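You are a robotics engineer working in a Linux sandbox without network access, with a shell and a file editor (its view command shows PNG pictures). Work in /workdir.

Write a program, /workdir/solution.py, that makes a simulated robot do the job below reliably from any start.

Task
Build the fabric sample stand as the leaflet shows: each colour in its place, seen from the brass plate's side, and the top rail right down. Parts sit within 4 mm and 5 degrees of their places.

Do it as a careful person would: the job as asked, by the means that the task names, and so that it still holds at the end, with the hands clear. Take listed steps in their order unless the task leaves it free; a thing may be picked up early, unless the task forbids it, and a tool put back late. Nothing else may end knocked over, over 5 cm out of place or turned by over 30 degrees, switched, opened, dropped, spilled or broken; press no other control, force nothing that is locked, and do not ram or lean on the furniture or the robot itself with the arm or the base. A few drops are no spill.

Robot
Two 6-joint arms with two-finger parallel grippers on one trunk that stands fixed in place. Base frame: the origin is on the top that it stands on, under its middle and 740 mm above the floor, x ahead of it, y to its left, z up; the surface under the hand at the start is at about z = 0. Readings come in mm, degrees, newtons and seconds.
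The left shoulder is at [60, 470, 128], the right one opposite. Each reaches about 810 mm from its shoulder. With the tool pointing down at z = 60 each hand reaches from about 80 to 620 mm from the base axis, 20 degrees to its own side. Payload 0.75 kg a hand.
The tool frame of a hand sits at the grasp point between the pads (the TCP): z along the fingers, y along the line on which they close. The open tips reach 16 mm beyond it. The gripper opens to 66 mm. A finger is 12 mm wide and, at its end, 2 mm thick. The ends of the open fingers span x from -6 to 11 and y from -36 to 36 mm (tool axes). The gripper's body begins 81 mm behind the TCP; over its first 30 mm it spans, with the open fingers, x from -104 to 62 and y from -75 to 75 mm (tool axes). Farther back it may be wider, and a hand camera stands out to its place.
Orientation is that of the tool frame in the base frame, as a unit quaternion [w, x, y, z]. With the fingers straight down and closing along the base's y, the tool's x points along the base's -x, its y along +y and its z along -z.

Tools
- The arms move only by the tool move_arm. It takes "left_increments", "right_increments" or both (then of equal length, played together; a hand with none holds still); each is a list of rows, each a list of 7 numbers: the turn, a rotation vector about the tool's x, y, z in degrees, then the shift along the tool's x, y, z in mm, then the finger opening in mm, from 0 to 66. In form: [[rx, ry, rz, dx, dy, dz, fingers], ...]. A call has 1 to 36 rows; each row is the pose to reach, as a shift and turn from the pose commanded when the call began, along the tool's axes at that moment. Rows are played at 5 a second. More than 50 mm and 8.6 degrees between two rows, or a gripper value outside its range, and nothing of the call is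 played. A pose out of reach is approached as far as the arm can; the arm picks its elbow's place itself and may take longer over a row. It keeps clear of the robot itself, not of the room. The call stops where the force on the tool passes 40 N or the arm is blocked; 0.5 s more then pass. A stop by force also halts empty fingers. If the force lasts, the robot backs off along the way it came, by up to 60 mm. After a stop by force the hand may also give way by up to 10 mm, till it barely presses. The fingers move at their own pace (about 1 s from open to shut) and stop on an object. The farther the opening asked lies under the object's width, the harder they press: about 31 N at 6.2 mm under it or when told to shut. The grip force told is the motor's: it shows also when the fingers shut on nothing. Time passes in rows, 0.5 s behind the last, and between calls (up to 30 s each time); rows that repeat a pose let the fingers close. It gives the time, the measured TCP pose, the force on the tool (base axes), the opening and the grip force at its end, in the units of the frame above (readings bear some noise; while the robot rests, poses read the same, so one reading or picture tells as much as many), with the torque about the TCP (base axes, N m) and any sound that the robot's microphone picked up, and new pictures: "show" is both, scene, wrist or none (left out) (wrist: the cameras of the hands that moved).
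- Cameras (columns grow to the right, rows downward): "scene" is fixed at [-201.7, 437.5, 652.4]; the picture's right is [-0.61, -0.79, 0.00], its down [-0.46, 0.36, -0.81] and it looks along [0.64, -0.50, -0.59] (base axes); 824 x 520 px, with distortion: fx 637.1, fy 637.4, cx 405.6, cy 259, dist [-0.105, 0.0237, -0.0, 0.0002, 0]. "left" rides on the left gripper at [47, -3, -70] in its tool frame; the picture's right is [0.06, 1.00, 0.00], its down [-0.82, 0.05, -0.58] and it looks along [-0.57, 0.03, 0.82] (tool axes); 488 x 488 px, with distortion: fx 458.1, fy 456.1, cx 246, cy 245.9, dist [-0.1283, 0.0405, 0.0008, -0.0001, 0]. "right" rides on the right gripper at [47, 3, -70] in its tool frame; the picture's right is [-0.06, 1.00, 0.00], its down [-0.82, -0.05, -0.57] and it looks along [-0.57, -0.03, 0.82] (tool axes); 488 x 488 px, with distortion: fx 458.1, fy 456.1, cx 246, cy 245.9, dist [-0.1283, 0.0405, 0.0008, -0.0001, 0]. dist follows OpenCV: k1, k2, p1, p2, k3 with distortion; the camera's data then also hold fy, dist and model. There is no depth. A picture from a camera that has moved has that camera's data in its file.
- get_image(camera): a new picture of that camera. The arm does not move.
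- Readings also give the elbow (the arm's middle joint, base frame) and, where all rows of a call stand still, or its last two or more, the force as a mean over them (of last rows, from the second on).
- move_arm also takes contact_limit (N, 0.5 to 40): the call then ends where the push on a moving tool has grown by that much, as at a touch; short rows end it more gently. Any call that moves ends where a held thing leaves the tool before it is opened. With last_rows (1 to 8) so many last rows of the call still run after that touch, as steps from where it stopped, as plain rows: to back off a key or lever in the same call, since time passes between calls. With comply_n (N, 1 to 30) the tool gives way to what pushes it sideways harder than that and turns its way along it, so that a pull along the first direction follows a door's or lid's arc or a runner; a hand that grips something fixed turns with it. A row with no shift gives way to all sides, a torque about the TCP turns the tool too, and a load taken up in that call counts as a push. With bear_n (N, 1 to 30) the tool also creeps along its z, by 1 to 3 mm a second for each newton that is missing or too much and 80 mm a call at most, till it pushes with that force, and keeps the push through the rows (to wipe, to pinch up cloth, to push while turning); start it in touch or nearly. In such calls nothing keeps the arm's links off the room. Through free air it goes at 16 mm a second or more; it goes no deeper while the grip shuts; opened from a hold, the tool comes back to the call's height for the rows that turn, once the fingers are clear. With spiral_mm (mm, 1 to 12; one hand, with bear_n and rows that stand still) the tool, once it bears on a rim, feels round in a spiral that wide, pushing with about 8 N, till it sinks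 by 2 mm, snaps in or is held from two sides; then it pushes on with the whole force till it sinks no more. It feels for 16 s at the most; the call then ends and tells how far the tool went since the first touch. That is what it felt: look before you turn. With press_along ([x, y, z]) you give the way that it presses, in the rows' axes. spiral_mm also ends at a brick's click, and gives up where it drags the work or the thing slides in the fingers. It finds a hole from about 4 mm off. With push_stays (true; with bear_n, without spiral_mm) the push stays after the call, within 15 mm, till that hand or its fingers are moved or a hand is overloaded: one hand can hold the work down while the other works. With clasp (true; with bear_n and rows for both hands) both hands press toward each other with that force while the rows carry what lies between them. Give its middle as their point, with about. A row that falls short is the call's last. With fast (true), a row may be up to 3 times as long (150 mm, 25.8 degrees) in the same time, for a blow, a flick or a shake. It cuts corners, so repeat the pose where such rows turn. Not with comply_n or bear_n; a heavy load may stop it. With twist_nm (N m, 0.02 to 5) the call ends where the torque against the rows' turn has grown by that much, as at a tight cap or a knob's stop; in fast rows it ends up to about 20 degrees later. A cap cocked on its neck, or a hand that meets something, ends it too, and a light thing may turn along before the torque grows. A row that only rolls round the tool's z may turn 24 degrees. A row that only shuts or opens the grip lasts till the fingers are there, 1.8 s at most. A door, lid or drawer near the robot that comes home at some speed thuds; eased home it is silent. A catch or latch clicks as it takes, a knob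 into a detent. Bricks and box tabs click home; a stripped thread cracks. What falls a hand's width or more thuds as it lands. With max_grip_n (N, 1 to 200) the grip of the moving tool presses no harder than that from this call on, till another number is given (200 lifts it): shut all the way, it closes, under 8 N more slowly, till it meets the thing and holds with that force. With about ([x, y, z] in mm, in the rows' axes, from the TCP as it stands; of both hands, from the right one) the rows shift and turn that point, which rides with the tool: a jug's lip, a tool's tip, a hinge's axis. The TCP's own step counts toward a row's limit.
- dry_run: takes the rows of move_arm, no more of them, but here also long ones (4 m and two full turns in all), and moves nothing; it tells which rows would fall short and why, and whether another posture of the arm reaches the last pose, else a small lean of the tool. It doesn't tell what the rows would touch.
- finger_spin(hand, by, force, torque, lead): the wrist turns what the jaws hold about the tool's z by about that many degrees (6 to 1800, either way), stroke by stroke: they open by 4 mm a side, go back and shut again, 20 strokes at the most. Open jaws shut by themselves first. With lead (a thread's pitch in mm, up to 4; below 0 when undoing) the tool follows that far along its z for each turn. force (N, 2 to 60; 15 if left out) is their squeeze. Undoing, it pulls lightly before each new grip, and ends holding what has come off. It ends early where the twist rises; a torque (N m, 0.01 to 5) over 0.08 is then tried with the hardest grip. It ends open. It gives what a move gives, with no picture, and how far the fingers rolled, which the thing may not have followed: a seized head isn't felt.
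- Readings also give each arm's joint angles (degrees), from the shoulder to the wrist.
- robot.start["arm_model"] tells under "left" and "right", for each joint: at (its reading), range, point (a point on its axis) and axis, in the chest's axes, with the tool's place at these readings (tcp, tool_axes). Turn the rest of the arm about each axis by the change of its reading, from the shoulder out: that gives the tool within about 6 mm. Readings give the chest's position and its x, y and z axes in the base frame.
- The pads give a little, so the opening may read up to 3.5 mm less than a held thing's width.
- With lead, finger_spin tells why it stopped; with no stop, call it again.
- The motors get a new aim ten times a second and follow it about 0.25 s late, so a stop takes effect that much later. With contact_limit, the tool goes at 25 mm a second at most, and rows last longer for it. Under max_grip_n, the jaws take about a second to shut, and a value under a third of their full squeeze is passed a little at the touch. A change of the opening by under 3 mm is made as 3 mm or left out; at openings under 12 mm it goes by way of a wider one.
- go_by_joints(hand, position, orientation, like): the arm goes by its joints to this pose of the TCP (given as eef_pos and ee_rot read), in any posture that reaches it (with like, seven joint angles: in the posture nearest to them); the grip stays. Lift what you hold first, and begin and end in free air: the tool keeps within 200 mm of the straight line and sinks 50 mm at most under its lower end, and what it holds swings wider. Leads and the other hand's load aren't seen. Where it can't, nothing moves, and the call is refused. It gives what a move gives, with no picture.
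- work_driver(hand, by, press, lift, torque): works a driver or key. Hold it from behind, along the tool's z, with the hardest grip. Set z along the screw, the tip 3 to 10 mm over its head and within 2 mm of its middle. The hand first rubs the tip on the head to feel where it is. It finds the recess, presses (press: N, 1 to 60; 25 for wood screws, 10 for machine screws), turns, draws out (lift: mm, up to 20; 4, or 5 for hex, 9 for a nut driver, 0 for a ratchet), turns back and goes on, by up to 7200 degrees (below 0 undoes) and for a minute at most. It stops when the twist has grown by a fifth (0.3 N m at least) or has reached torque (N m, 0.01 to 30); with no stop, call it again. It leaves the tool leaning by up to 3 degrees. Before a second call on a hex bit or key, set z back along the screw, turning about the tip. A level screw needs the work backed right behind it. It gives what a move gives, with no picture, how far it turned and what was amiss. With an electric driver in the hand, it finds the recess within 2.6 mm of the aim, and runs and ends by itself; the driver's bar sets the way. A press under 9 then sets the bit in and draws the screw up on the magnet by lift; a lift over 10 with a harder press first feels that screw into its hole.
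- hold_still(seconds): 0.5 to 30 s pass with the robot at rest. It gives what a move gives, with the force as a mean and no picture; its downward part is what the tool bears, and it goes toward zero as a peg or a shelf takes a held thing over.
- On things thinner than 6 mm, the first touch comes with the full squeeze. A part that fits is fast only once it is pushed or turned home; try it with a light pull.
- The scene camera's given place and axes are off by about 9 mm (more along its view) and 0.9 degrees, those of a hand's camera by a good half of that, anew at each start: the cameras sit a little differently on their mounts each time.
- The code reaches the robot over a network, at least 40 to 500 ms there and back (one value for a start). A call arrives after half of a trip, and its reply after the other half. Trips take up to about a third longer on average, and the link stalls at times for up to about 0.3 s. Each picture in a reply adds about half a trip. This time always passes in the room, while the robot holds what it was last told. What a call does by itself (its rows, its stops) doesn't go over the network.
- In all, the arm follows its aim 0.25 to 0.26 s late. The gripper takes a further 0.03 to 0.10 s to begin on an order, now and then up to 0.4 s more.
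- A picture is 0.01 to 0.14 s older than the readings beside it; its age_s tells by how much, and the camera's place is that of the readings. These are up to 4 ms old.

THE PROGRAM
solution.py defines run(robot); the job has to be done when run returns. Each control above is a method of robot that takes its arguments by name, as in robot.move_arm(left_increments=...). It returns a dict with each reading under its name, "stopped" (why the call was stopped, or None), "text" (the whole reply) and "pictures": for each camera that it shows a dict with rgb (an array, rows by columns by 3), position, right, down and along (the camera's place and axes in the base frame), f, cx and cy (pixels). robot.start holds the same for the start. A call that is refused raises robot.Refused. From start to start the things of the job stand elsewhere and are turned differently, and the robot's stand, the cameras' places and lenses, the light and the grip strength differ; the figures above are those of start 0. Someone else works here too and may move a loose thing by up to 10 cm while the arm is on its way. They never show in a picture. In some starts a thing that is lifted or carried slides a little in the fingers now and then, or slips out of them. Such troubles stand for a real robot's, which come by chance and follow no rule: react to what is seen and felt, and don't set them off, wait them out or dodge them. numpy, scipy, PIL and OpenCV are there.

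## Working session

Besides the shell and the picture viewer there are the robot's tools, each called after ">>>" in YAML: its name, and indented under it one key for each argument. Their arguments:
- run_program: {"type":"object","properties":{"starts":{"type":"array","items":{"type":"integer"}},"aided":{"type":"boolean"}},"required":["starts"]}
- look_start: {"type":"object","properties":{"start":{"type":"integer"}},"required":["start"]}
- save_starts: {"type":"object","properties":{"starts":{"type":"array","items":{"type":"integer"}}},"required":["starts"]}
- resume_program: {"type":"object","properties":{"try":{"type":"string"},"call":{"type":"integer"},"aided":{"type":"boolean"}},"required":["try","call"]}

Start 0 reads:
t: 0.0
left_eef_pos: [407.2, 302.8, 223.0]
left_ee_rot: [-0.006, 0.001, 1.0, 0.003]
left_ft_force: [-0.6, 0.8, -0.3]
left_ft_torque: [-0.04, -0.06, -0.01]
left_opening: 66.0
left_grip_force: 0.0
left_joint angles: [25.7, 5.5, 0.0, 84.2, 0.1, 91.1, 25.6]
left_elbow: [139.1, 432.0, 420.9]
right_eef_pos: [349.7, -57.2, 221.0]
right_ee_rot: [-0.004, -0.001, 1.0, -0.006]
right_ft_force: [0.2, 0.5, 0.6]
right_ft_torque: [-0.08, -0.01, 0.04]
right_opening: 66.0
right_grip_force: 0.0
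right_joint angles: [54.9, 34.0, 0.0, 41.0, 0.1, 105.8, 54.8]
right_elbow: [185.0, -291.8, 342.9]
chest position: [0.1, 0.1, 128.0]
chest axes: [[1.0, 0.0, 0.0], [0.0, 1.0, 0.0], [0.0, 0.0, 1.0]]
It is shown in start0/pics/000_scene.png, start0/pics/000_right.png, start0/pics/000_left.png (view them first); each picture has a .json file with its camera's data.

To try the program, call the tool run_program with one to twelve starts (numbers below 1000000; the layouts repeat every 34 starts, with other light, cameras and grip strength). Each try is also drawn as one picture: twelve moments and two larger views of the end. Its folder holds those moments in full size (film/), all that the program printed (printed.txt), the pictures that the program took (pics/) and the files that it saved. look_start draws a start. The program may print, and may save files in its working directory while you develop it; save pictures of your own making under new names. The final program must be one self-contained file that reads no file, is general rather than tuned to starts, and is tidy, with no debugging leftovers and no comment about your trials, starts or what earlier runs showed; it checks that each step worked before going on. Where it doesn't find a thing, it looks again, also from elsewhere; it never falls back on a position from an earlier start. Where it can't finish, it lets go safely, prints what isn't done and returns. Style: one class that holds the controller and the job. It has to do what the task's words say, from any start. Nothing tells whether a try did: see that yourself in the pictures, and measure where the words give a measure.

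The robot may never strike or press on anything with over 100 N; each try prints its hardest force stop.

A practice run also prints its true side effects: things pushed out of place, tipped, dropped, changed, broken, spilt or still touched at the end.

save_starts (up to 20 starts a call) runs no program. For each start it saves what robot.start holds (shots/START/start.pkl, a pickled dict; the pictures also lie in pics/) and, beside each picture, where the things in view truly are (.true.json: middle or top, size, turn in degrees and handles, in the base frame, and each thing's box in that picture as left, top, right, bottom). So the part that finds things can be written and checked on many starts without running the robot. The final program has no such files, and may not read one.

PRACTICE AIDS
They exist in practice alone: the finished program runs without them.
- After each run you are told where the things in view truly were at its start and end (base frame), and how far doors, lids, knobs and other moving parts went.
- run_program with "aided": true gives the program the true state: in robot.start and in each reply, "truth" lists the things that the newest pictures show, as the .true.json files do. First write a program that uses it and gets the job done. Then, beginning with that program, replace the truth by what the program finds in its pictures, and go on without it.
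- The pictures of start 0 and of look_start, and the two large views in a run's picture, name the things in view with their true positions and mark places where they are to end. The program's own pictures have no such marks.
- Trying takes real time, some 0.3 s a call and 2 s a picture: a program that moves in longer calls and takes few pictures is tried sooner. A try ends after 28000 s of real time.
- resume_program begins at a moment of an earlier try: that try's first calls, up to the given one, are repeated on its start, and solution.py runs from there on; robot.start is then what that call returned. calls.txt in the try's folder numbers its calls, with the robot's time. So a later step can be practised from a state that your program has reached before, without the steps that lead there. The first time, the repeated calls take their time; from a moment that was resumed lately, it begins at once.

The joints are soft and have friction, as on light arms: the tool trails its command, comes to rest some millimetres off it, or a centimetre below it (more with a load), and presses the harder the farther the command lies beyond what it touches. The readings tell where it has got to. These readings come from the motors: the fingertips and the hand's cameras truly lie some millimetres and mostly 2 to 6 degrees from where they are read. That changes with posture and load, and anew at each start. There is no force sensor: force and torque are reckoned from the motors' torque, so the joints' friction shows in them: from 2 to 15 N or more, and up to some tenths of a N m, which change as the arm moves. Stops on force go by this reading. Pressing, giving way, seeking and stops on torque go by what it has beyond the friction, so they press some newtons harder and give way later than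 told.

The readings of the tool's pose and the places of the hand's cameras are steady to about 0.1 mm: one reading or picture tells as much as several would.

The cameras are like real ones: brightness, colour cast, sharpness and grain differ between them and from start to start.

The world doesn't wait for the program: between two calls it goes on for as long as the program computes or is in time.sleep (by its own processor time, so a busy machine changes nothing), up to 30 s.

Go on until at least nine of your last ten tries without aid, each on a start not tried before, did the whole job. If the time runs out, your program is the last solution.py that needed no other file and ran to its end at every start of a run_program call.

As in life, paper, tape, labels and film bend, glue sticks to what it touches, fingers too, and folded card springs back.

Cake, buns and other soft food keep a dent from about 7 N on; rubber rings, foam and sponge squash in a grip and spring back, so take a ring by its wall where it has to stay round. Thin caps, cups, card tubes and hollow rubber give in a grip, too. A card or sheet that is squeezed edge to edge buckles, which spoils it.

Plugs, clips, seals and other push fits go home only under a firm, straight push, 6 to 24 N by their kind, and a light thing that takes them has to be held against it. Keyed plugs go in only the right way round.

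```bash
cd /workdir; ls -laR . | head -50; cat start0/pics/*.json; nproc; free -g; python3 -V; python3 -c "import cv2, scipy, numpy; print(cv2.__version__, scipy.__version__, numpy.__version__)"; pip list 2>/dev/null
```

```text
.:
total 16
drwxr-xr-x  4 agent agent 4096 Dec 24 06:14 .
drwxr-xr-x 22 root  root  4096 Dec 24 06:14 ..
drwxr-xr-x  2 agent agent 4096 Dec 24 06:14 pics
drwxr-xr-x  3 agent agent 4096 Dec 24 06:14 start0

./pics:
total 8
drwxr-xr-x 2 agent agent 4096 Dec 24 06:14 .
drwxr-xr-x 4 agent agent 4096 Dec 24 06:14 ..

./start0:
total 12
drwxr-xr-x 3 agent agent 4096 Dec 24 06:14 .
drwxr-xr-x 4 agent agent 4096 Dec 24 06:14 ..
drwxr-xr-x 2 agent agent 4096 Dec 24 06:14 pics

./start0/pics:
total 1120
drwxr-xr-x 2 agent agent   4096 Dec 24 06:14 .
drwxr-xr-x 3 agent agent   4096 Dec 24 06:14 ..
-rw-r--r-- 1 agent agent    274 Jan  1  1970 000_left.json
-rw-r--r-- 1 agent agent 257680 Jan  1  1970 000_left.png
-rw-r--r-- 1 agent agent    275 Jan  1  1970 000_right.json
-rw-r--r-- 1 agent agent 277331 Jan  1  1970 000_right.png
-rw-r--r-- 1 agent agent    272 Jan  1  1970 000_scene.json
-rw-r--r-- 1 agent agent 586687 Jan  1  1970 000_scene.png
{"position": [360.6, 299.6, 293.8], "right": [-0.0587, 0.9983, 0.0037], "down": [0.8217, 0.0461, 0.5679], "along": [0.5668, 0.0364, -0.8231], "f": 458.1, "cx": 246.0, "cy": 245.9, "fy": 456.1, "dist": [-0.1283, 0.0405, 0.0008, -0.0001, 0], "model": "radial", "age_s": 0.032}{"position": [302.7, -54.6, 291.5], "right": [0.0576, 0.9983, -0.0136], "down": [0.8202, -0.0396, 0.5706], "along": [0.5691, -0.044, -0.8211], "f": 458.1, "cx": 246.0, "cy": 245.9, "fy": 456.1, "dist": [-0.1283, 0.0405, 0.0008, -0.0001, 0], "model": "radial", "age_s": 0.044}{"position": [-201.7, 437.5, 652.4], "right": [-0.6116, -0.7912, 0.0], "down":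 [-0.4639, 0.3586, -0.8101], "along": [0.6409, -0.4954, -0.5864], "f": 637.1, "cx": 405.6, "cy": 259.0, "fy": 637.4, "dist": [-0.105, 0.0237, -0.0, 0.0002, 0], "model": "radial", "age_s": 0.093}2
               total        used        free      shared  buff/cache   available
Mem:               3           0           3           0           0           3
Swap:              0           0           0
Python 3.13.15
4.12.0 1.16.1 2.3.5
```

View /workdir/start0/pics/000_scene.png

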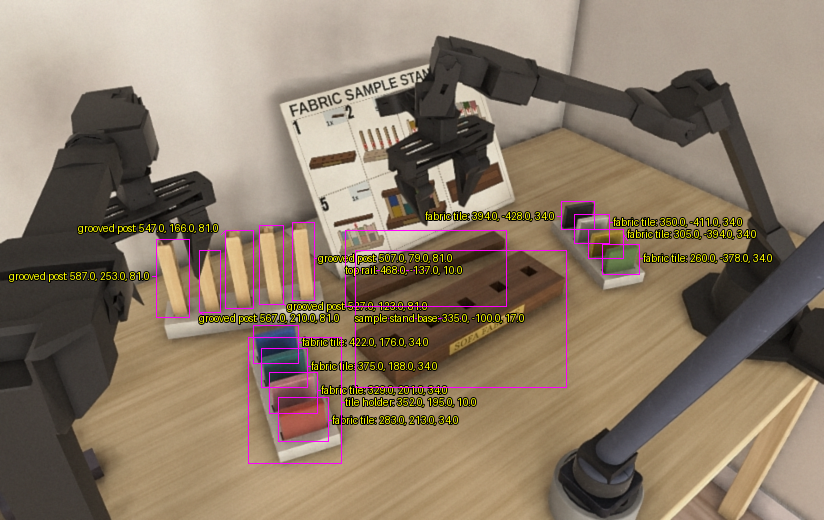

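View /workdir/start0/pics/000_right.png

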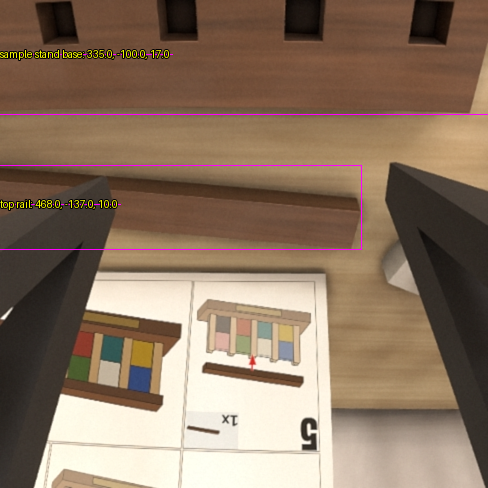

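View /workdir/start0/pics/000_left.png

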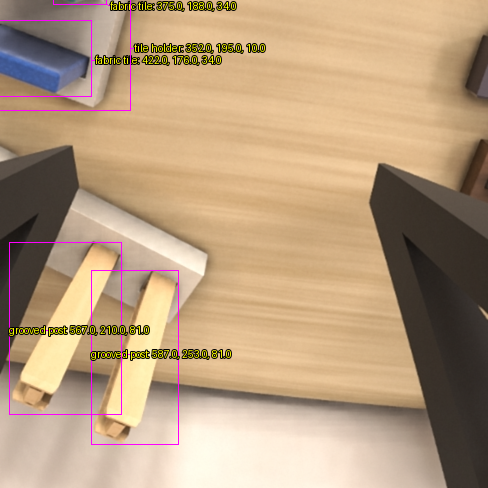

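>>> save_starts:
  starts: [0,1,2,3,4,5,6,7,8,9,10,11,12,13,14,15,16,17,18,19]

```text
shots/0: start.pkl, pics/000_scene.true.json, pics/000_right.true.json, pics/000_left.true.json
shots/1: start.pkl, pics/000_scene.true.json, pics/000_right.true.json, pics/000_left.true.json
shots/2: start.pkl, pics/000_scene.true.json, pics/000_right.true.json, pics/000_left.true.json
shots/3: start.pkl, pics/000_scene.true.json, pics/000_right.true.json, pics/000_left.true.json
shots/4: start.pkl, pics/000_scene.true.json, pics/000_right.true.json, pics/000_left.true.json
shots/5: start.pkl, pics/000_scene.true.json, pics/000_right.true.json, pics/000_left.true.json
shots/6: start.pkl, pics/000_scene.true.json, pics/000_right.true.json, pics/000_left.true.json
shots/7: start.pkl, pics/000_scene.true.json, pics/000_right.true.json, pics/000_left.true.json
shots/8: start.pkl, pics/000_scene.true.json, pics/000_right.true.json, pics/000_left.true.json
shots/9: start.pkl, pics/000_scene.true.json, pics/000_right.true.json, pics/000_left.true.json
shots/10: start.pkl, pics/000_scene.true.json, pics/000_right.true.json, pics/000_left.true.json
shots/11: start.pkl, pics/000_scene.true.json, pics/000_right.true.json, pics/000_left.true.json
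shots/12: start.pkl, pics/000_scene.true.json, pics/000_right.true.json, pics/000_left.true.json
shots/13: start.pkl, pics/000_scene.true.json, pics/000_right.true.json, pics/000_left.true.json
shots/14: start.pkl, pics/000_scene.true.json, pics/000_right.true.json, pics/000_left.true.json
shots/15: start.pkl, pics/000_scene.true.json, pics/000_right.true.json, pics/000_left.true.json
shots/16: start.pkl, pics/000_scene.true.json, pics/000_right.true.json, pics/000_left.true.json
shots/17: start.pkl, pics/000_scene.true.json, pics/000_right.true.json, pics/000_left.true.json
shots/18: start.pkl, pics/000_scene.true.json, pics/000_right.true.json, pics/000_left.true.json
shots/19: start.pkl, pics/000_scene.true.json, pics/000_right.true.json, pics/000_left.true.json
```

>>> look_start:
  start: 1

```text
t: 0.0
left_eef_pos: [296.3, 295.9, 324.4]
left_ee_rot: [-0.004, 0.0, 1.0, 0.002]
left_ft_force: [-0.7, 0.8, 0.6]
left_ft_torque: [0.03, 0.02, -0.01]
left_opening: 66.0
left_grip_force: 0.1
left_joint angles: [36.4, -9.5, 0.0, 81.9, 0.0, 108.0, 36.3]
left_elbow: [66.9, 465.1, 433.9]
right_eef_pos: [349.8, -58.7, 221.2]
right_ee_rot: [-0.004, -0.001, 1.0, -0.006]
right_ft_force: [-1.7, -1.4, -0.3]
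right_ft_torque: [0.07, -0.04, 0.01]
right_opening: 66.0
right_grip_force: 0.1
right_joint angles: [54.9, 33.7, 0.0, 41.6, -0.1, 105.5, 54.7]
right_elbow: [184.0, -294.1, 344.9]
chest position: [-0.0, 0.1, 127.7]
chest axes: [[1.0, 0.0, 0.0], [0.0, 1.0, 0.0], [0.0, 0.0, 1.0]]
pictures: runs/002_start1/pics/000_scene.png, runs/002_start1/pics/000_right.png, runs/002_start1/pics/000_left.png
```

```bash
cd /workdir; ls shots/0 shots/0/pics; for c in scene right left; do cat shots/0/pics/000_$c.true.json; echo; echo; done; python3 -c "
import pickle
s=pickle.load(open('shots/0/start.pkl','rb'))
for k,v in s.items():
    if k=='pictures':
        for c,p in v.items(): print(c,{a:(b if a!='rgb' else b.shape) for a,b in p.items()})
    else: print(k,repr(v))
"
```

```text
shots/0:
pics
start.pkl

shots/0/pics:
000_left.json
000_left.png
000_left.true.json
000_right.json
000_right.png
000_right.true.json
000_scene.json
000_scene.png
000_scene.true.json
{"time_s": 0.0, "things": [{"name": "grooved post", "centre": [587.0, 253.0, 81.0], "size": [20.0, 22.0, 146.0], "yaw": -115.0, "tilt": 0, "foot_top_z": [8.0, 154.0], "box": [156, 239, 189, 317]}, {"name": "grooved post", "centre": [567.0, 210.0, 81.0], "size": [20.0, 22.0, 146.0], "yaw": -115.0, "tilt": 0, "foot_top_z": [8.0, 154.0], "box": [199, 250, 220, 312]}, {"name": "grooved post", "centre": [547.0, 166.0, 81.0], "size": [20.0, 22.0, 146.0], "yaw": -115.0, "tilt": 0, "foot_top_z": [8.0, 154.0], "box": [225, 230, 253, 308]}, {"name": "grooved post", "centre": [527.0, 123.0, 81.0], "size": [20.0, 22.0, 146.0], "yaw": -115.0, "tilt": 0, "foot_top_z": [8.0, 154.0], "box": [259, 225, 283, 304]}, {"name": "grooved post", "centre": [507.0, 79.0, 81.0], "size": [20.0, 22.0, 146.0], "yaw": -115.0, "tilt": 0, "foot_top_z": [8.0, 154.0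], "box": [292, 222, 314, 300]}, {"name": "fabric tile", "centre": [305.0, -394.0, 34.0], "size": [57.0, 12.0, 57.0], "yaw": -111.0, "tilt": 0, "foot_top_z": [6.0, 63.0], "box": [588, 229, 623, 258]}, {"name": "fabric tile", "centre": [375.0, 188.0, 34.0], "size": [57.0, 12.0, 57.0], "yaw": -105.0, "tilt": 0, "foot_top_z": [6.0, 63.0], "box": [261, 348, 307, 387]}, {"name": "fabric tile", "centre": [283.0, 213.0, 34.0], "size": [57.0, 12.0, 57.0], "yaw": -105.0, "tilt": 0, "foot_top_z": [6.0, 63.0], "box": [278, 397, 328, 441]}, {"name": "fabric tile", "centre": [394.0, -428.0, 34.0], "size": [57.0, 12.0, 57.0], "yaw": -111.0, "tilt": 0, "foot_top_z": [6.0, 63.0], "box": [561, 201, 594, 229]}, {"name": "fabric tile", "centre": [422.0, 176.0, 34.0], "size": [57.0, 12.0, 57.0], "yaw": -105.0, "tilt": 0, "foot_top_z": [6.0, 63.0], "box": [253, 325, 298, 363]}, {"name": "fabric tile", "centre": [350.0, -411.0, 34.0], "size": [57.0, 12.0, 57.0], "yaw": -111.0, "tilt": 0, "foot_top_z": [6.0, 63.0], "box": [574, 214, 609, 243]}, {"name": "fabric tile", "centre": [260.0, -378.0, 34.0], "size": [57.0, 12.0, 57.0], "yaw": -111.0, "tilt": 0, "foot_top_z": [6.0, 63.0], "box": [602, 244, 639, 274]}, {"name": "fabric tile", "centre": [329.0, 201.0, 34.0], "size": [57.0, 12.0, 57.0], "yaw": -105.0, "tilt": 0, "foot_top_z": [6.0, 63.0], "box": [269, 372, 317, 413]}, {"name": "top rail", "centre": [468.0, -137.0, 10.0], "size": [306.0, 34.0, 20.0], "yaw": 85.0, "tilt": 0, "foot_top_z": [0.0, 20.0], "box": [345, 230, 506, 306]}, {"name": "sample stand base", "centre": [335.0, -100.0, 17.0], "size": [340.0, 100.0, 34.0], "yaw": -90.0, "tilt": 0, "foot_top_z": [0.0, 34.0], "box": [355, 250, 566, 387]}, {"name": "tile holder", "centre": [352.0, 195.0, 10.0], "size": [78.0, 190.0, 20.0], "yaw":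 -105.0, "tilt": 0, "foot_top_z": [0.0, 20.0], "box": [248, 337, 341, 463]}]}

{"time_s": 0.0, "things": [{"name": "grooved post", "centre": [587.0, 253.0, 81.0], "size": [20.0, 22.0, 146.0], "yaw": -115.0, "tilt": 0, "foot_top_z": [8.0, 154.0]}, {"name": "grooved post", "centre": [567.0, 210.0, 81.0], "size": [20.0, 22.0, 146.0], "yaw": -115.0, "tilt": 0, "foot_top_z": [8.0, 154.0]}, {"name": "grooved post", "centre": [547.0, 166.0, 81.0], "size": [20.0, 22.0, 146.0], "yaw": -115.0, "tilt": 0, "foot_top_z": [8.0, 154.0]}, {"name": "grooved post", "centre": [527.0, 123.0, 81.0], "size": [20.0, 22.0, 146.0], "yaw": -115.0, "tilt": 0, "foot_top_z": [8.0, 154.0]}, {"name": "grooved post", "centre": [507.0, 79.0, 81.0], "size": [20.0, 22.0, 146.0], "yaw": -115.0, "tilt": 0, "foot_top_z": [8.0, 154.0]}, {"name": "fabric tile", "centre": [305.0, -394.0, 34.0], "size": [57.0, 12.0, 57.0], "yaw": -111.0, "tilt": 0, "foot_top_z": [6.0, 63.0]}, {"name": "fabric tile", "centre": [375.0, 188.0, 34.0], "size": [57.0, 12.0, 57.0], "yaw": -105.0, "tilt": 0, "foot_top_z": [6.0, 63.0]}, {"name": "fabric tile", "centre": [283.0, 213.0, 34.0], "size": [57.0, 12.0, 57.0], "yaw": -105.0, "tilt": 0, "foot_top_z": [6.0, 63.0]}, {"name": "fabric tile", "centre": [394.0, -428.0, 34.0], "size": [57.0, 12.0, 57.0], "yaw": -111.0, "tilt": 0, "foot_top_z": [6.0, 63.0]}, {"name": "fabric tile", "centre": [422.0, 176.0, 34.0], "size": [57.0, 12.0, 57.0], "yaw": -105.0, "tilt": 0, "foot_top_z": [6.0, 63.0]}, {"name": "fabric tile", "centre": [350.0, -411.0, 34.0], "size": [57.0, 12.0, 57.0], "yaw": -111.0, "tilt": 0, "foot_top_z": [6.0, 63.0]}, {"name": "fabric tile", "centre": [260.0, -378.0, 34.0], "size": [57.0, 12.0, 57.0], "yaw": -111.0, "tilt": 0, "foot_top_z": [6.0, 63.0]}, {"name": "fabric tile",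 "centre": [329.0, 201.0, 34.0], "size": [57.0, 12.0, 57.0], "yaw": -105.0, "tilt": 0, "foot_top_z": [6.0, 63.0]}, {"name": "top rail", "centre": [468.0, -137.0, 10.0], "size": [306.0, 34.0, 20.0], "yaw": 85.0, "tilt": 0, "foot_top_z": [0.0, 20.0], "box": [-11, 165, 361, 249]}, {"name": "sample stand base", "centre": [335.0, -100.0, 17.0], "size": [340.0, 100.0, 34.0], "yaw": -90.0, "tilt": 0, "foot_top_z": [0.0, 34.0], "box": [-8, -1, 500, 114]}, {"name": "tile holder", "centre": [352.0, 195.0, 10.0], "size": [78.0, 190.0, 20.0], "yaw": -105.0, "tilt": 0, "foot_top_z": [0.0, 20.0]}]}

{"time_s": 0.0, "things": [{"name": "grooved post", "centre": [587.0, 253.0, 81.0], "size": [20.0, 22.0, 146.0], "yaw": -115.0, "tilt": 0, "foot_top_z": [8.0, 154.0], "box": [91, 270, 178, 444]}, {"name": "grooved post", "centre": [567.0, 210.0, 81.0], "size": [20.0, 22.0, 146.0], "yaw": -115.0, "tilt": 0, "foot_top_z": [8.0, 154.0], "box": [9, 242, 121, 414]}, {"name": "grooved post", "centre": [547.0, 166.0, 81.0], "size": [20.0, 22.0, 146.0], "yaw": -115.0, "tilt": 0, "foot_top_z": [8.0, 154.0]}, {"name": "grooved post", "centre": [527.0, 123.0, 81.0], "size": [20.0, 22.0, 146.0], "yaw": -115.0, "tilt": 0, "foot_top_z": [8.0, 154.0]}, {"name": "grooved post", "centre": [507.0, 79.0, 81.0], "size": [20.0, 22.0, 146.0], "yaw": -115.0, "tilt": 0, "foot_top_z": [8.0, 154.0]}, {"name": "fabric tile", "centre": [305.0, -394.0, 34.0], "size": [57.0, 12.0, 57.0], "yaw": -111.0, "tilt": 0, "foot_top_z": [6.0, 63.0]}, {"name": "fabric tile", "centre": [375.0, 188.0, 34.0], "size": [57.0, 12.0, 57.0], "yaw": -105.0, "tilt": 0, "foot_top_z": [6.0, 63.0], "box": [53, -7, 106, 4]}, {"name": "fabric tile", "centre": [283.0, 213.0, 34.0], "size": [57.0, 12.0, 57.0], "yaw": -105.0, "tilt": 0, "foot_top_z":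 [6.0, 63.0]}, {"name": "fabric tile", "centre": [394.0, -428.0, 34.0], "size": [57.0, 12.0, 57.0], "yaw": -111.0, "tilt": 0, "foot_top_z": [6.0, 63.0]}, {"name": "fabric tile", "centre": [422.0, 176.0, 34.0], "size": [57.0, 12.0, 57.0], "yaw": -105.0, "tilt": 0, "foot_top_z": [6.0, 63.0], "box": [-8, 20, 91, 96]}, {"name": "fabric tile", "centre": [350.0, -411.0, 34.0], "size": [57.0, 12.0, 57.0], "yaw": -111.0, "tilt": 0, "foot_top_z": [6.0, 63.0]}, {"name": "fabric tile", "centre": [260.0, -378.0, 34.0], "size": [57.0, 12.0, 57.0], "yaw": -111.0, "tilt": 0, "foot_top_z": [6.0, 63.0]}, {"name": "fabric tile", "centre": [329.0, 201.0, 34.0], "size": [57.0, 12.0, 57.0], "yaw": -105.0, "tilt": 0, "foot_top_z": [6.0, 63.0]}, {"name": "top rail", "centre": [468.0, -137.0, 10.0], "size": [306.0, 34.0, 20.0], "yaw": 85.0, "tilt": 0, "foot_top_z": [0.0, 20.0]}, {"name": "sample stand base", "centre": [335.0, -100.0, 17.0], "size": [340.0, 100.0, 34.0], "yaw": -90.0, "tilt": 0, "foot_top_z": [0.0, 34.0]}, {"name": "tile holder", "centre": [352.0, 195.0, 10.0], "size": [78.0, 190.0, 20.0], "yaw": -105.0, "tilt": 0, "foot_top_z": [0.0, 20.0], "box": [-8, -8, 130, 110]}]}

stopped None
text 't: 0.0\nleft_eef_pos: [407.2, 302.8, 223.0]\nleft_ee_rot: [-0.006, 0.001, 1.0, 0.003]\nleft_ft_force: [-0.6, 0.8, -0.3]\nleft_ft_torque: [-0.04, -0.06, -0.01]\nleft_opening: 66.0\nleft_grip_force: 0.0\nleft_joint angles: [25.7, 5.5, 0.0, 84.2, 0.1, 91.1, 25.6]\nleft_elbow: [139.1, 432.0, 420.9]\nright_eef_pos: [349.7, -57.2, 221.0]\nright_ee_rot: [-0.004, -0.001, 1.0, -0.006]\nright_ft_force: [0.2, 0.5, 0.6]\nright_ft_torque: [-0.08, -0.01, 0.04]\nright_opening: 66.0\nright_grip_force: 0.0\nright_joint angles: [54.9, 34.0, 0.0, 41.0, 0.1, 105.8, 54.8]\nright_elbow: [185.0, -291.8, 342.9]\nchest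 position: [0.1, 0.1, 128.0]\nchest axes: [[1.0, 0.0, 0.0], [0.0, 1.0, 0.0], [0.0, 0.0, 1.0]]'
t 0.0
left_eef_pos [407.2, 302.8, 223.0]
left_ee_rot [-0.006, 0.001, 1.0, 0.003]
left_ft_force [-0.6, 0.8, -0.3]
left_ft_torque [-0.04, -0.06, -0.01]
left_opening 66.0
left_grip_force 0.0
left_joint angles [25.7, 5.5, 0.0, 84.2, 0.1, 91.1, 25.6]
left_elbow [139.1, 432.0, 420.9]
right_eef_pos [349.7, -57.2, 221.0]
right_ee_rot [-0.004, -0.001, 1.0, -0.006]
right_ft_force [0.2, 0.5, 0.6]
right_ft_torque [-0.08, -0.01, 0.04]
right_opening 66.0
right_grip_force 0.0
right_joint angles [54.9, 34.0, 0.0, 41.0, 0.1, 105.8, 54.8]
right_elbow [185.0, -291.8, 342.9]
chest position [0.1, 0.1, 128.0]
chest axes [[1.0, 0.0, 0.0], [0.0, 1.0, 0.0], [0.0, 0.0, 1.0]]
scene {'position': array([-201.7,  437.5,  652.4]), 'right': array([-0.6116, -0.7912,  0.    ]), 'down': array([-0.4639,  0.3586, -0.8101]), 'along': array([ 0.6409, -0.4954, -0.5864]), 'f': 637.1, 'cx': 405.6, 'cy': 259.0, 'fy': 637.4, 'dist': array([-0.105 ,  0.0237, -0.    ,  0.0002,  0.    ]), 'model': 'radial', 'age_s': 0.093, 'rgb': (520, 824, 3)}
right {'position': array([302.7, -54.6, 291.5]), 'right': array([ 0.0576,  0.9983, -0.0136]), 'down': array([ 0.8202, -0.0396,  0.5706]), 'along': array([ 0.5691, -0.044 , -0.8211]), 'f': 458.1, 'cx': 246.0, 'cy': 245.9, 'fy': 456.1, 'dist': array([-1.283e-01,  4.050e-02,  8.000e-04, -1.000e-04,  0.000e+00]), 'model': 'radial', 'age_s': 0.044, 'rgb': (488, 488, 3)}
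left {'position': array([360.6, 299.6, 293.8]), 'right': array([-0.0587,  0.9983,  0.0037]), 'down': array([0.8217, 0.0461, 0.5679]), 'along': array([ 0.5668,  0.0364, -0.8231]), 'f': 458.1, 'cx': 246.0, 'cy': 245.9, 'fy': 456.1, 'dist': array([-1.283e-01,  4.050e-02,  8.000e-04, -1.000e-04,  0.000e+00]), 'model': 'radial', 'age_s': 0.032, 'rgb': (488, 488, 3)}
arm_model {'left': {'at': [25.73, 5.49, 0.0, 84.18, 0.06, 91.09, 25.63], 'range': [[-175.0, 175.0], [-104.0, 70.0], [0.0, 0.0], [2.0, 178.0], [-175.0, 175.0], [-105.0, 126.0], [-175.0, 175.0]], 'point': [[60.0, 470.0, -48.0], [60.0, 470.0, 0.0], [60.0, 470.0, 0.0], [139.3, 431.8, 293.0], [319.4, 345.0, 294.1], [409.5, 301.6, 294.7], [408.2, 302.1, 190.0]], 'axis': [[0.0, 0.0, -1.0], [0.4341, 0.9009, 0.0], [0.0, 0.0, 0.0], [0.4341, 0.9009, 0.0], [-0.9009, 0.4341, -0.0058], [0.4341, 0.9009, -0.001], [0.0124, -0.0049, 0.9999]], 'slides': [False, False, False, False, False, False, False], 'tcp': [407.1, 302.6, 95.0], 'tool_axes': [[-0.9999, 0.0009, 0.0116], [0.0009, 1.0, 0.0049], [-0.0116, 0.0049, -0.9999]]}, 'right': {'at': [54.93, 34.03, 0.0, 41.03, 0.06, 105.82, 54.77], 'range': [[-175.0, 175.0], [-104.0, 70.0], [0.0, 0.0], [2.0, 178.0], [-175.0, 175.0], [-105.0, 126.0], [-175.0, 175.0]], 'point': [[60.0, -470.0, -48.0], [60.0, -470.0, 0.0], [60.0, -470.0, 0.0], [184.8, -292.2, 215.3], [295.8, -134.0, 266.9], [351.4, -55.0, 292.7], [350.4, -56.2, 188.0]], 'axis': [[0.0, 0.0, 1.0], [-0.8185, 0.5746, 0.0], [0.0, 0.0, 0.0], [-0.8185, 0.5746, 0.0], [0.5551, 0.7908, 0.2578], [-0.8186, 0.5743, 0.001], [-0.0096, -0.0119, -0.9999]], 'slides': [False, False, False, False, False, False, False], 'tcp': [349.5, -57.3, 93.0], 'tool_axes': [[-1.0, -0.0023, 0.0088], [-0.0024, 0.9999, -0.0119], [-0.0088, -0.0119, -0.9999]]}}
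```

>>> save_starts:
  starts: [20,21,22,23,24,25,26,27,28,29,30,31,32,33]

```text
shots/20: start.pkl, pics/000_scene.true.json, pics/000_right.true.json, pics/000_left.true.json
shots/21: start.pkl, pics/000_scene.true.json, pics/000_right.true.json, pics/000_left.true.json
shots/22: start.pkl, pics/000_scene.true.json, pics/000_right.true.json, pics/000_left.true.json
shots/23: start.pkl, pics/000_scene.true.json, pics/000_right.true.json, pics/000_left.true.json
shots/24: start.pkl, pics/000_scene.true.json, pics/000_right.true.json, pics/000_left.true.json
shots/25: start.pkl, pics/000_scene.true.json, pics/000_right.true.json, pics/000_left.true.json
shots/26: start.pkl, pics/000_scene.true.json, pics/000_right.true.json, pics/000_left.true.json
shots/27: start.pkl, pics/000_scene.true.json, pics/000_right.true.json, pics/000_left.true.json
shots/28: start.pkl, pics/000_scene.true.json, pics/000_right.true.json, pics/000_left.true.json
shots/29: start.pkl, pics/000_scene.true.json, pics/000_right.true.json, pics/000_left.true.json
shots/30: start.pkl, pics/000_scene.true.json, pics/000_right.true.json, pics/000_left.true.json
shots/31: start.pkl, pics/000_scene.true.json, pics/000_right.true.json, pics/000_left.true.json
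shots/32: start.pkl, pics/000_scene.true.json, pics/000_right.true.json, pics/000_left.true.json
shots/33: start.pkl, pics/000_scene.true.json, pics/000_right.true.json, pics/000_left.true.json
```

View /workdir/runs/002_start1/pics/000_scene.png

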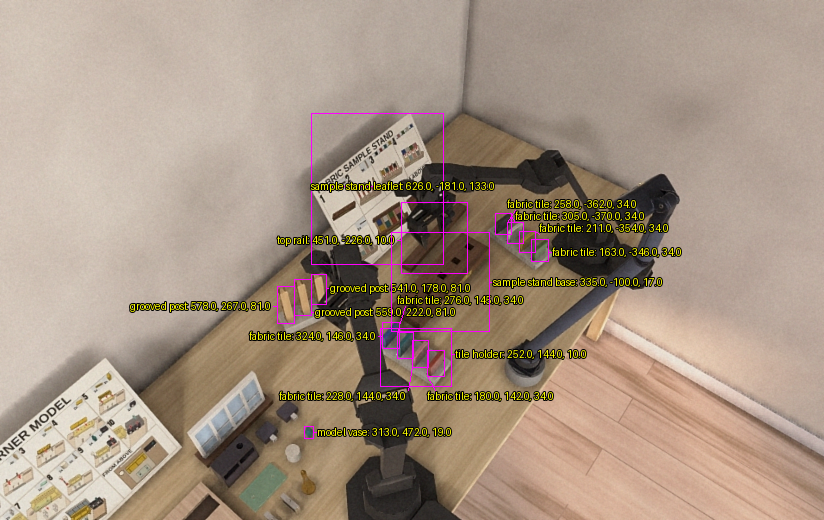

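```bash
cd /workdir; mkdir -p dev; cat > dev/mont.py <<'E'
import pickle, numpy as np, cv2, json
for g in range(0,34,6):
    ims=[]
    for s in range(g,min(g+6,34)):
        d=pickle.load(open(f'shots/{s}/start.pkl','rb'))
        im=d['pictures']['scene']['rgb'][:,:,::-1].copy()
        im=cv2.resize(im,(824,520))
        cv2.putText(im,str(s),(5,25),0,0.9,(0,0,255),2)
        ims.append(im)
    while len(ims)<6: ims.append(ims[0]*0)
    cv2.imwrite(f'dev/m{g}.png',np.vstack([np.hstack(ims[i:i+2]) for i in (0,2,4)]))
for s in range(34):
    d=pickle.load(open(f'shots/{s}/start.pkl','rb'))
    p=d['pictures']['scene']
    print(s,p['position'],p['along'],p['f'],p['rgb'].shape,d['left_eef_pos'],d['right_eef_pos'], d['pictures']['left']['f'], d['pictures']['left']['rgb'].shape, d['chest position'])
E
python3 dev/mont.py
```

```text
0 [-201.7  437.5  652.4] [ 0.6409 -0.4954 -0.5864] 637.1 (520, 824, 3) [407.2, 302.8, 223.0] [349.7, -57.2, 221.0] 458.1 (488, 488, 3) [0.1, 0.1, 128.0]
1 [-266.5  825.2 1444.8] [ 0.3916 -0.4966 -0.7746] 637.1 (520, 824, 3) [296.3, 295.9, 324.4] [349.8, -58.7, 221.2] 458.1 (488, 488, 3) [-0.0, 0.1, 127.7]
2 [  77.5 -514.8  924.5] [ 0.2695  0.5414 -0.7964] 498.9 (520, 824, 3) [324.9, 394.2, 250.9] [395.8, -469.8, 204.3] 458.1 (488, 488, 3) [0.0, -0.1, 128.0]
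3 [-165.1  532.9  810.2] [ 0.548  -0.4516 -0.7041] 637.1 (520, 824, 3) [334.9, 386.9, 317.0] [395.9, -469.9, 204.3] 458.1 (488, 488, 3) [0.2, 0.0, 127.9]
4 [  12.3 -536.   831.2] [ 0.3769  0.5452 -0.7488] 477.5 (520, 824, 3) [336.6, 308.2, 266.5] [286.6, -48.3, 274.1] 458.1 (488, 488, 3) [-0.1, -0.1, 128.2]
5 [-234.6  463.4  725.8] [ 0.6036 -0.4391 -0.6655] 633.2 (520, 824, 3) [297.7, 380.0, 251.7] [395.7, -469.6, 204.5] 458.1 (488, 488, 3) [-0.2, 0.0, 128.1]
6 [ -8.1 550.7 826.9] [ 0.3759 -0.5739 -0.7276] 633.7 (520, 824, 3) [391.5, 434.3, 300.6] [395.9, -470.1, 204.8] 458.1 (488, 488, 3) [0.0, -0.1, 128.0]
7 [-173.7  440.2  905.3] [ 0.5367 -0.3758 -0.7554] 637.1 (520, 824, 3) [356.1, 444.6, 256.6] [396.0, -470.3, 205.2] 458.1 (488, 488, 3) [0.0, -0.1, 128.0]
8 [-54.7 535.1 858.4] [ 0.471  -0.5226 -0.7107] 637.1 (520, 824, 3) [353.5, 470.3, 268.8] [405.7, -584.7, 204.8] 458.1 (488, 488, 3) [-0.2, 0.1, 128.0]
9 [-223.8 -550.4  715.7] [ 0.5815  0.5623 -0.5879] 574.8 (520, 824, 3) [267.7, 321.9, 334.0] [396.2, -469.9, 205.0] 458.1 (488, 488, 3) [0.1, 0.1, 128.1]
10 [-216.4  789.6 1476.9] [ 0.357  -0.4892 -0.7957] 637.1 (520, 824, 3) [311.1, 280.2, 290.7] [396.7, -470.0, 287.3] 458.1 (488, 488, 3) [0.1, 0.1, 128.0]
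11 [-368.3 1242.9 1054.5] [ 0.4278 -0.7152 -0.5527] 637.1 (520, 824, 3) [307.3, 447.9, 320.1] [395.7, -470.2, 204.6] 458.1 (488, 488, 3) [0.0, -0.0, 128.0]
12 [-168.2 -547.   804.3] [ 0.5141  0.5149 -0.686 ] 505.0 (520, 824, 3) [331.5, 337.9, 296.0] [395.9, -470.1, 204.5] 458.1 (488, 488, 3) [0.1, 0.1, 127.9]
13 [-209.3  977.5  829. ] [ 0.4652 -0.7006 -0.5411] 637.1 (520, 824, 3) [365.8, 387.5, 296.0] [396.1, -469.4, 204.4] 458.1 (488, 488, 3) [0.1, 0.2, 128.0]
14 [ -43.8 -551.4  867.4] [ 0.4394  0.5432 -0.7155] 544.4 (520, 824, 3) [299.9, 292.3, 332.3] [396.0, -469.6, 204.8] 458.1 (488, 488, 3) [-0.2, -0.1, 128.1]
15 [  53.5  -57.1 1069.1] [ 0.2988  0.0298 -0.9539] 622.9 (520, 824, 3) [304.3, 354.0, 295.5] [395.8, -469.8, 204.4] 458.1 (488, 488, 3) [-0.0, 0.1, 128.1]
16 [-202.2  476.8  843.1] [ 0.5269 -0.3908 -0.7548] 591.8 (520, 824, 3) [336.2, 413.4, 321.4] [395.5, -469.6, 204.7] 458.1 (488, 488, 3) [0.0, -0.0, 128.1]
17 [-86.9 496.8 822.2] [ 0.4397 -0.4853 -0.7557] 570.9 (520, 824, 3) [314.6, 403.7, 338.2] [396.0, -470.1, 204.7] 458.1 (488, 488, 3) [0.0, -0.1, 128.1]
18 [-41.1 432.6 878. ] [ 0.4044 -0.4296 -0.8074] 566.8 (520, 824, 3) [313.7, 375.5, 340.0] [396.1, -469.9, 204.4] 458.1 (488, 488, 3) [-0.0, -0.1, 128.0]
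19 [-144.9  485.5  859.4] [ 0.5167 -0.415  -0.7489] 629.2 (520, 824, 3) [311.8, 410.9, 337.3] [396.3, -470.1, 204.6] 458.1 (488, 488, 3) [0.1, 0.1, 128.1]
20 [-214.4  615.9 1233.2] [ 0.4195 -0.4066 -0.8116] 637.1 (520, 824, 3) [326.9, 476.7, 256.1] [396.0, -470.3, 204.8] 458.1 (488, 488, 3) [0.1, -0.1, 128.1]
21 [-206.9  501.5  783.8] [ 0.6076 -0.4055 -0.6829] 637.1 (520, 824, 3) [351.7, 472.9, 328.1] [396.2, -469.8, 204.5] 458.1 (488, 488, 3) [-0.1, 0.1, 128.0]
22 [ -53.8 -601.7  833.3] [ 0.3545  0.6144 -0.7048] 497.6 (520, 824, 3) [335.8, 470.5, 255.3] [290.1, 0.5, 221.1] 458.1 (488, 488, 3) [0.1, 0.2, 128.1]
23 [  47.3 -512.9  912.2] [ 0.3216  0.5133 -0.7957] 478.7 (520, 824, 3) [366.1, 408.5, 249.5] [396.1, -469.8, 204.5] 458.1 (488, 488, 3) [-0.1, 0.0, 128.1]
24 [-64.  500.4 847.9] [ 0.4198 -0.5009 -0.7568] 599.3 (520, 824, 3) [319.6, 407.8, 298.5] [396.0, -469.8, 204.7] 458.1 (488, 488, 3) [0.1, -0.1, 128.1]
25 [-110.   425.5  866. ] [ 0.4964 -0.3664 -0.787 ] 572.8 (520, 824, 3) [350.2, 397.9, 300.9] [395.6, -469.5, 204.1] 458.1 (488, 488, 3) [0.1, 0.0, 127.8]
26 [-207.1  486.4  851.6] [ 0.4987 -0.4285 -0.7535] 579.0 (520, 824, 3) [334.6, 417.9, 344.1] [395.9, -469.5, 204.3] 458.1 (488, 488, 3) [0.1, 0.1, 128.1]
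27 [-142.8  444.5  823.3] [ 0.5399 -0.4421 -0.7163] 637.1 (520, 824, 3) [317.6, 402.1, 288.9] [396.2, -469.6, 204.8] 458.1 (488, 488, 3) [0.1, 0.1, 127.8]
28 [-172.1  412.7  802. ] [ 0.5495 -0.3895 -0.7391] 622.0 (520, 824, 3) [328.5, 339.5, 318.7] [395.7, -470.2, 204.3] 458.1 (488, 488, 3) [0.1, 0.1, 128.1]
29 [-229.6 -557.5  761.4] [ 0.5216  0.5957 -0.6108] 574.0 (520, 824, 3) [342.9, 494.6, 301.4] [395.8, -469.5, 204.5] 458.1 (488, 488, 3) [0.1, -0.0, 128.0]
30 [-315.4  581.8 1189.7] [ 0.4704 -0.3964 -0.7884] 637.1 (520, 824, 3) [385.7, 420.2, 297.2] [395.9, -469.8, 204.1] 458.1 (488, 488, 3) [-0.0, -0.1, 128.0]
31 [-131.3 -445.6  881.6] [ 0.4531  0.4489 -0.7702] 473.2 (520, 824, 3) [285.9, 306.1, 329.3] [395.8, -469.9, 204.5] 458.1 (488, 488, 3) [0.0, -0.1, 128.1]
32 [-587.7 1152.5 1069.5] [ 0.5368 -0.6392 -0.5507] 637.1 (520, 824, 3) [383.9, 442.2, 279.7] [395.9, -469.2, 204.6] 458.1 (488, 488, 3) [0.0, -0.2, 128.3]
33 [  66.4 -527.9  897.6] [ 0.2893  0.545  -0.7869] 476.3 (520, 824, 3) [385.0, 375.2, 248.6] [395.9, -470.0, 205.2] 458.1 (488, 488, 3) [0.1, 0.0, 128.0]
```

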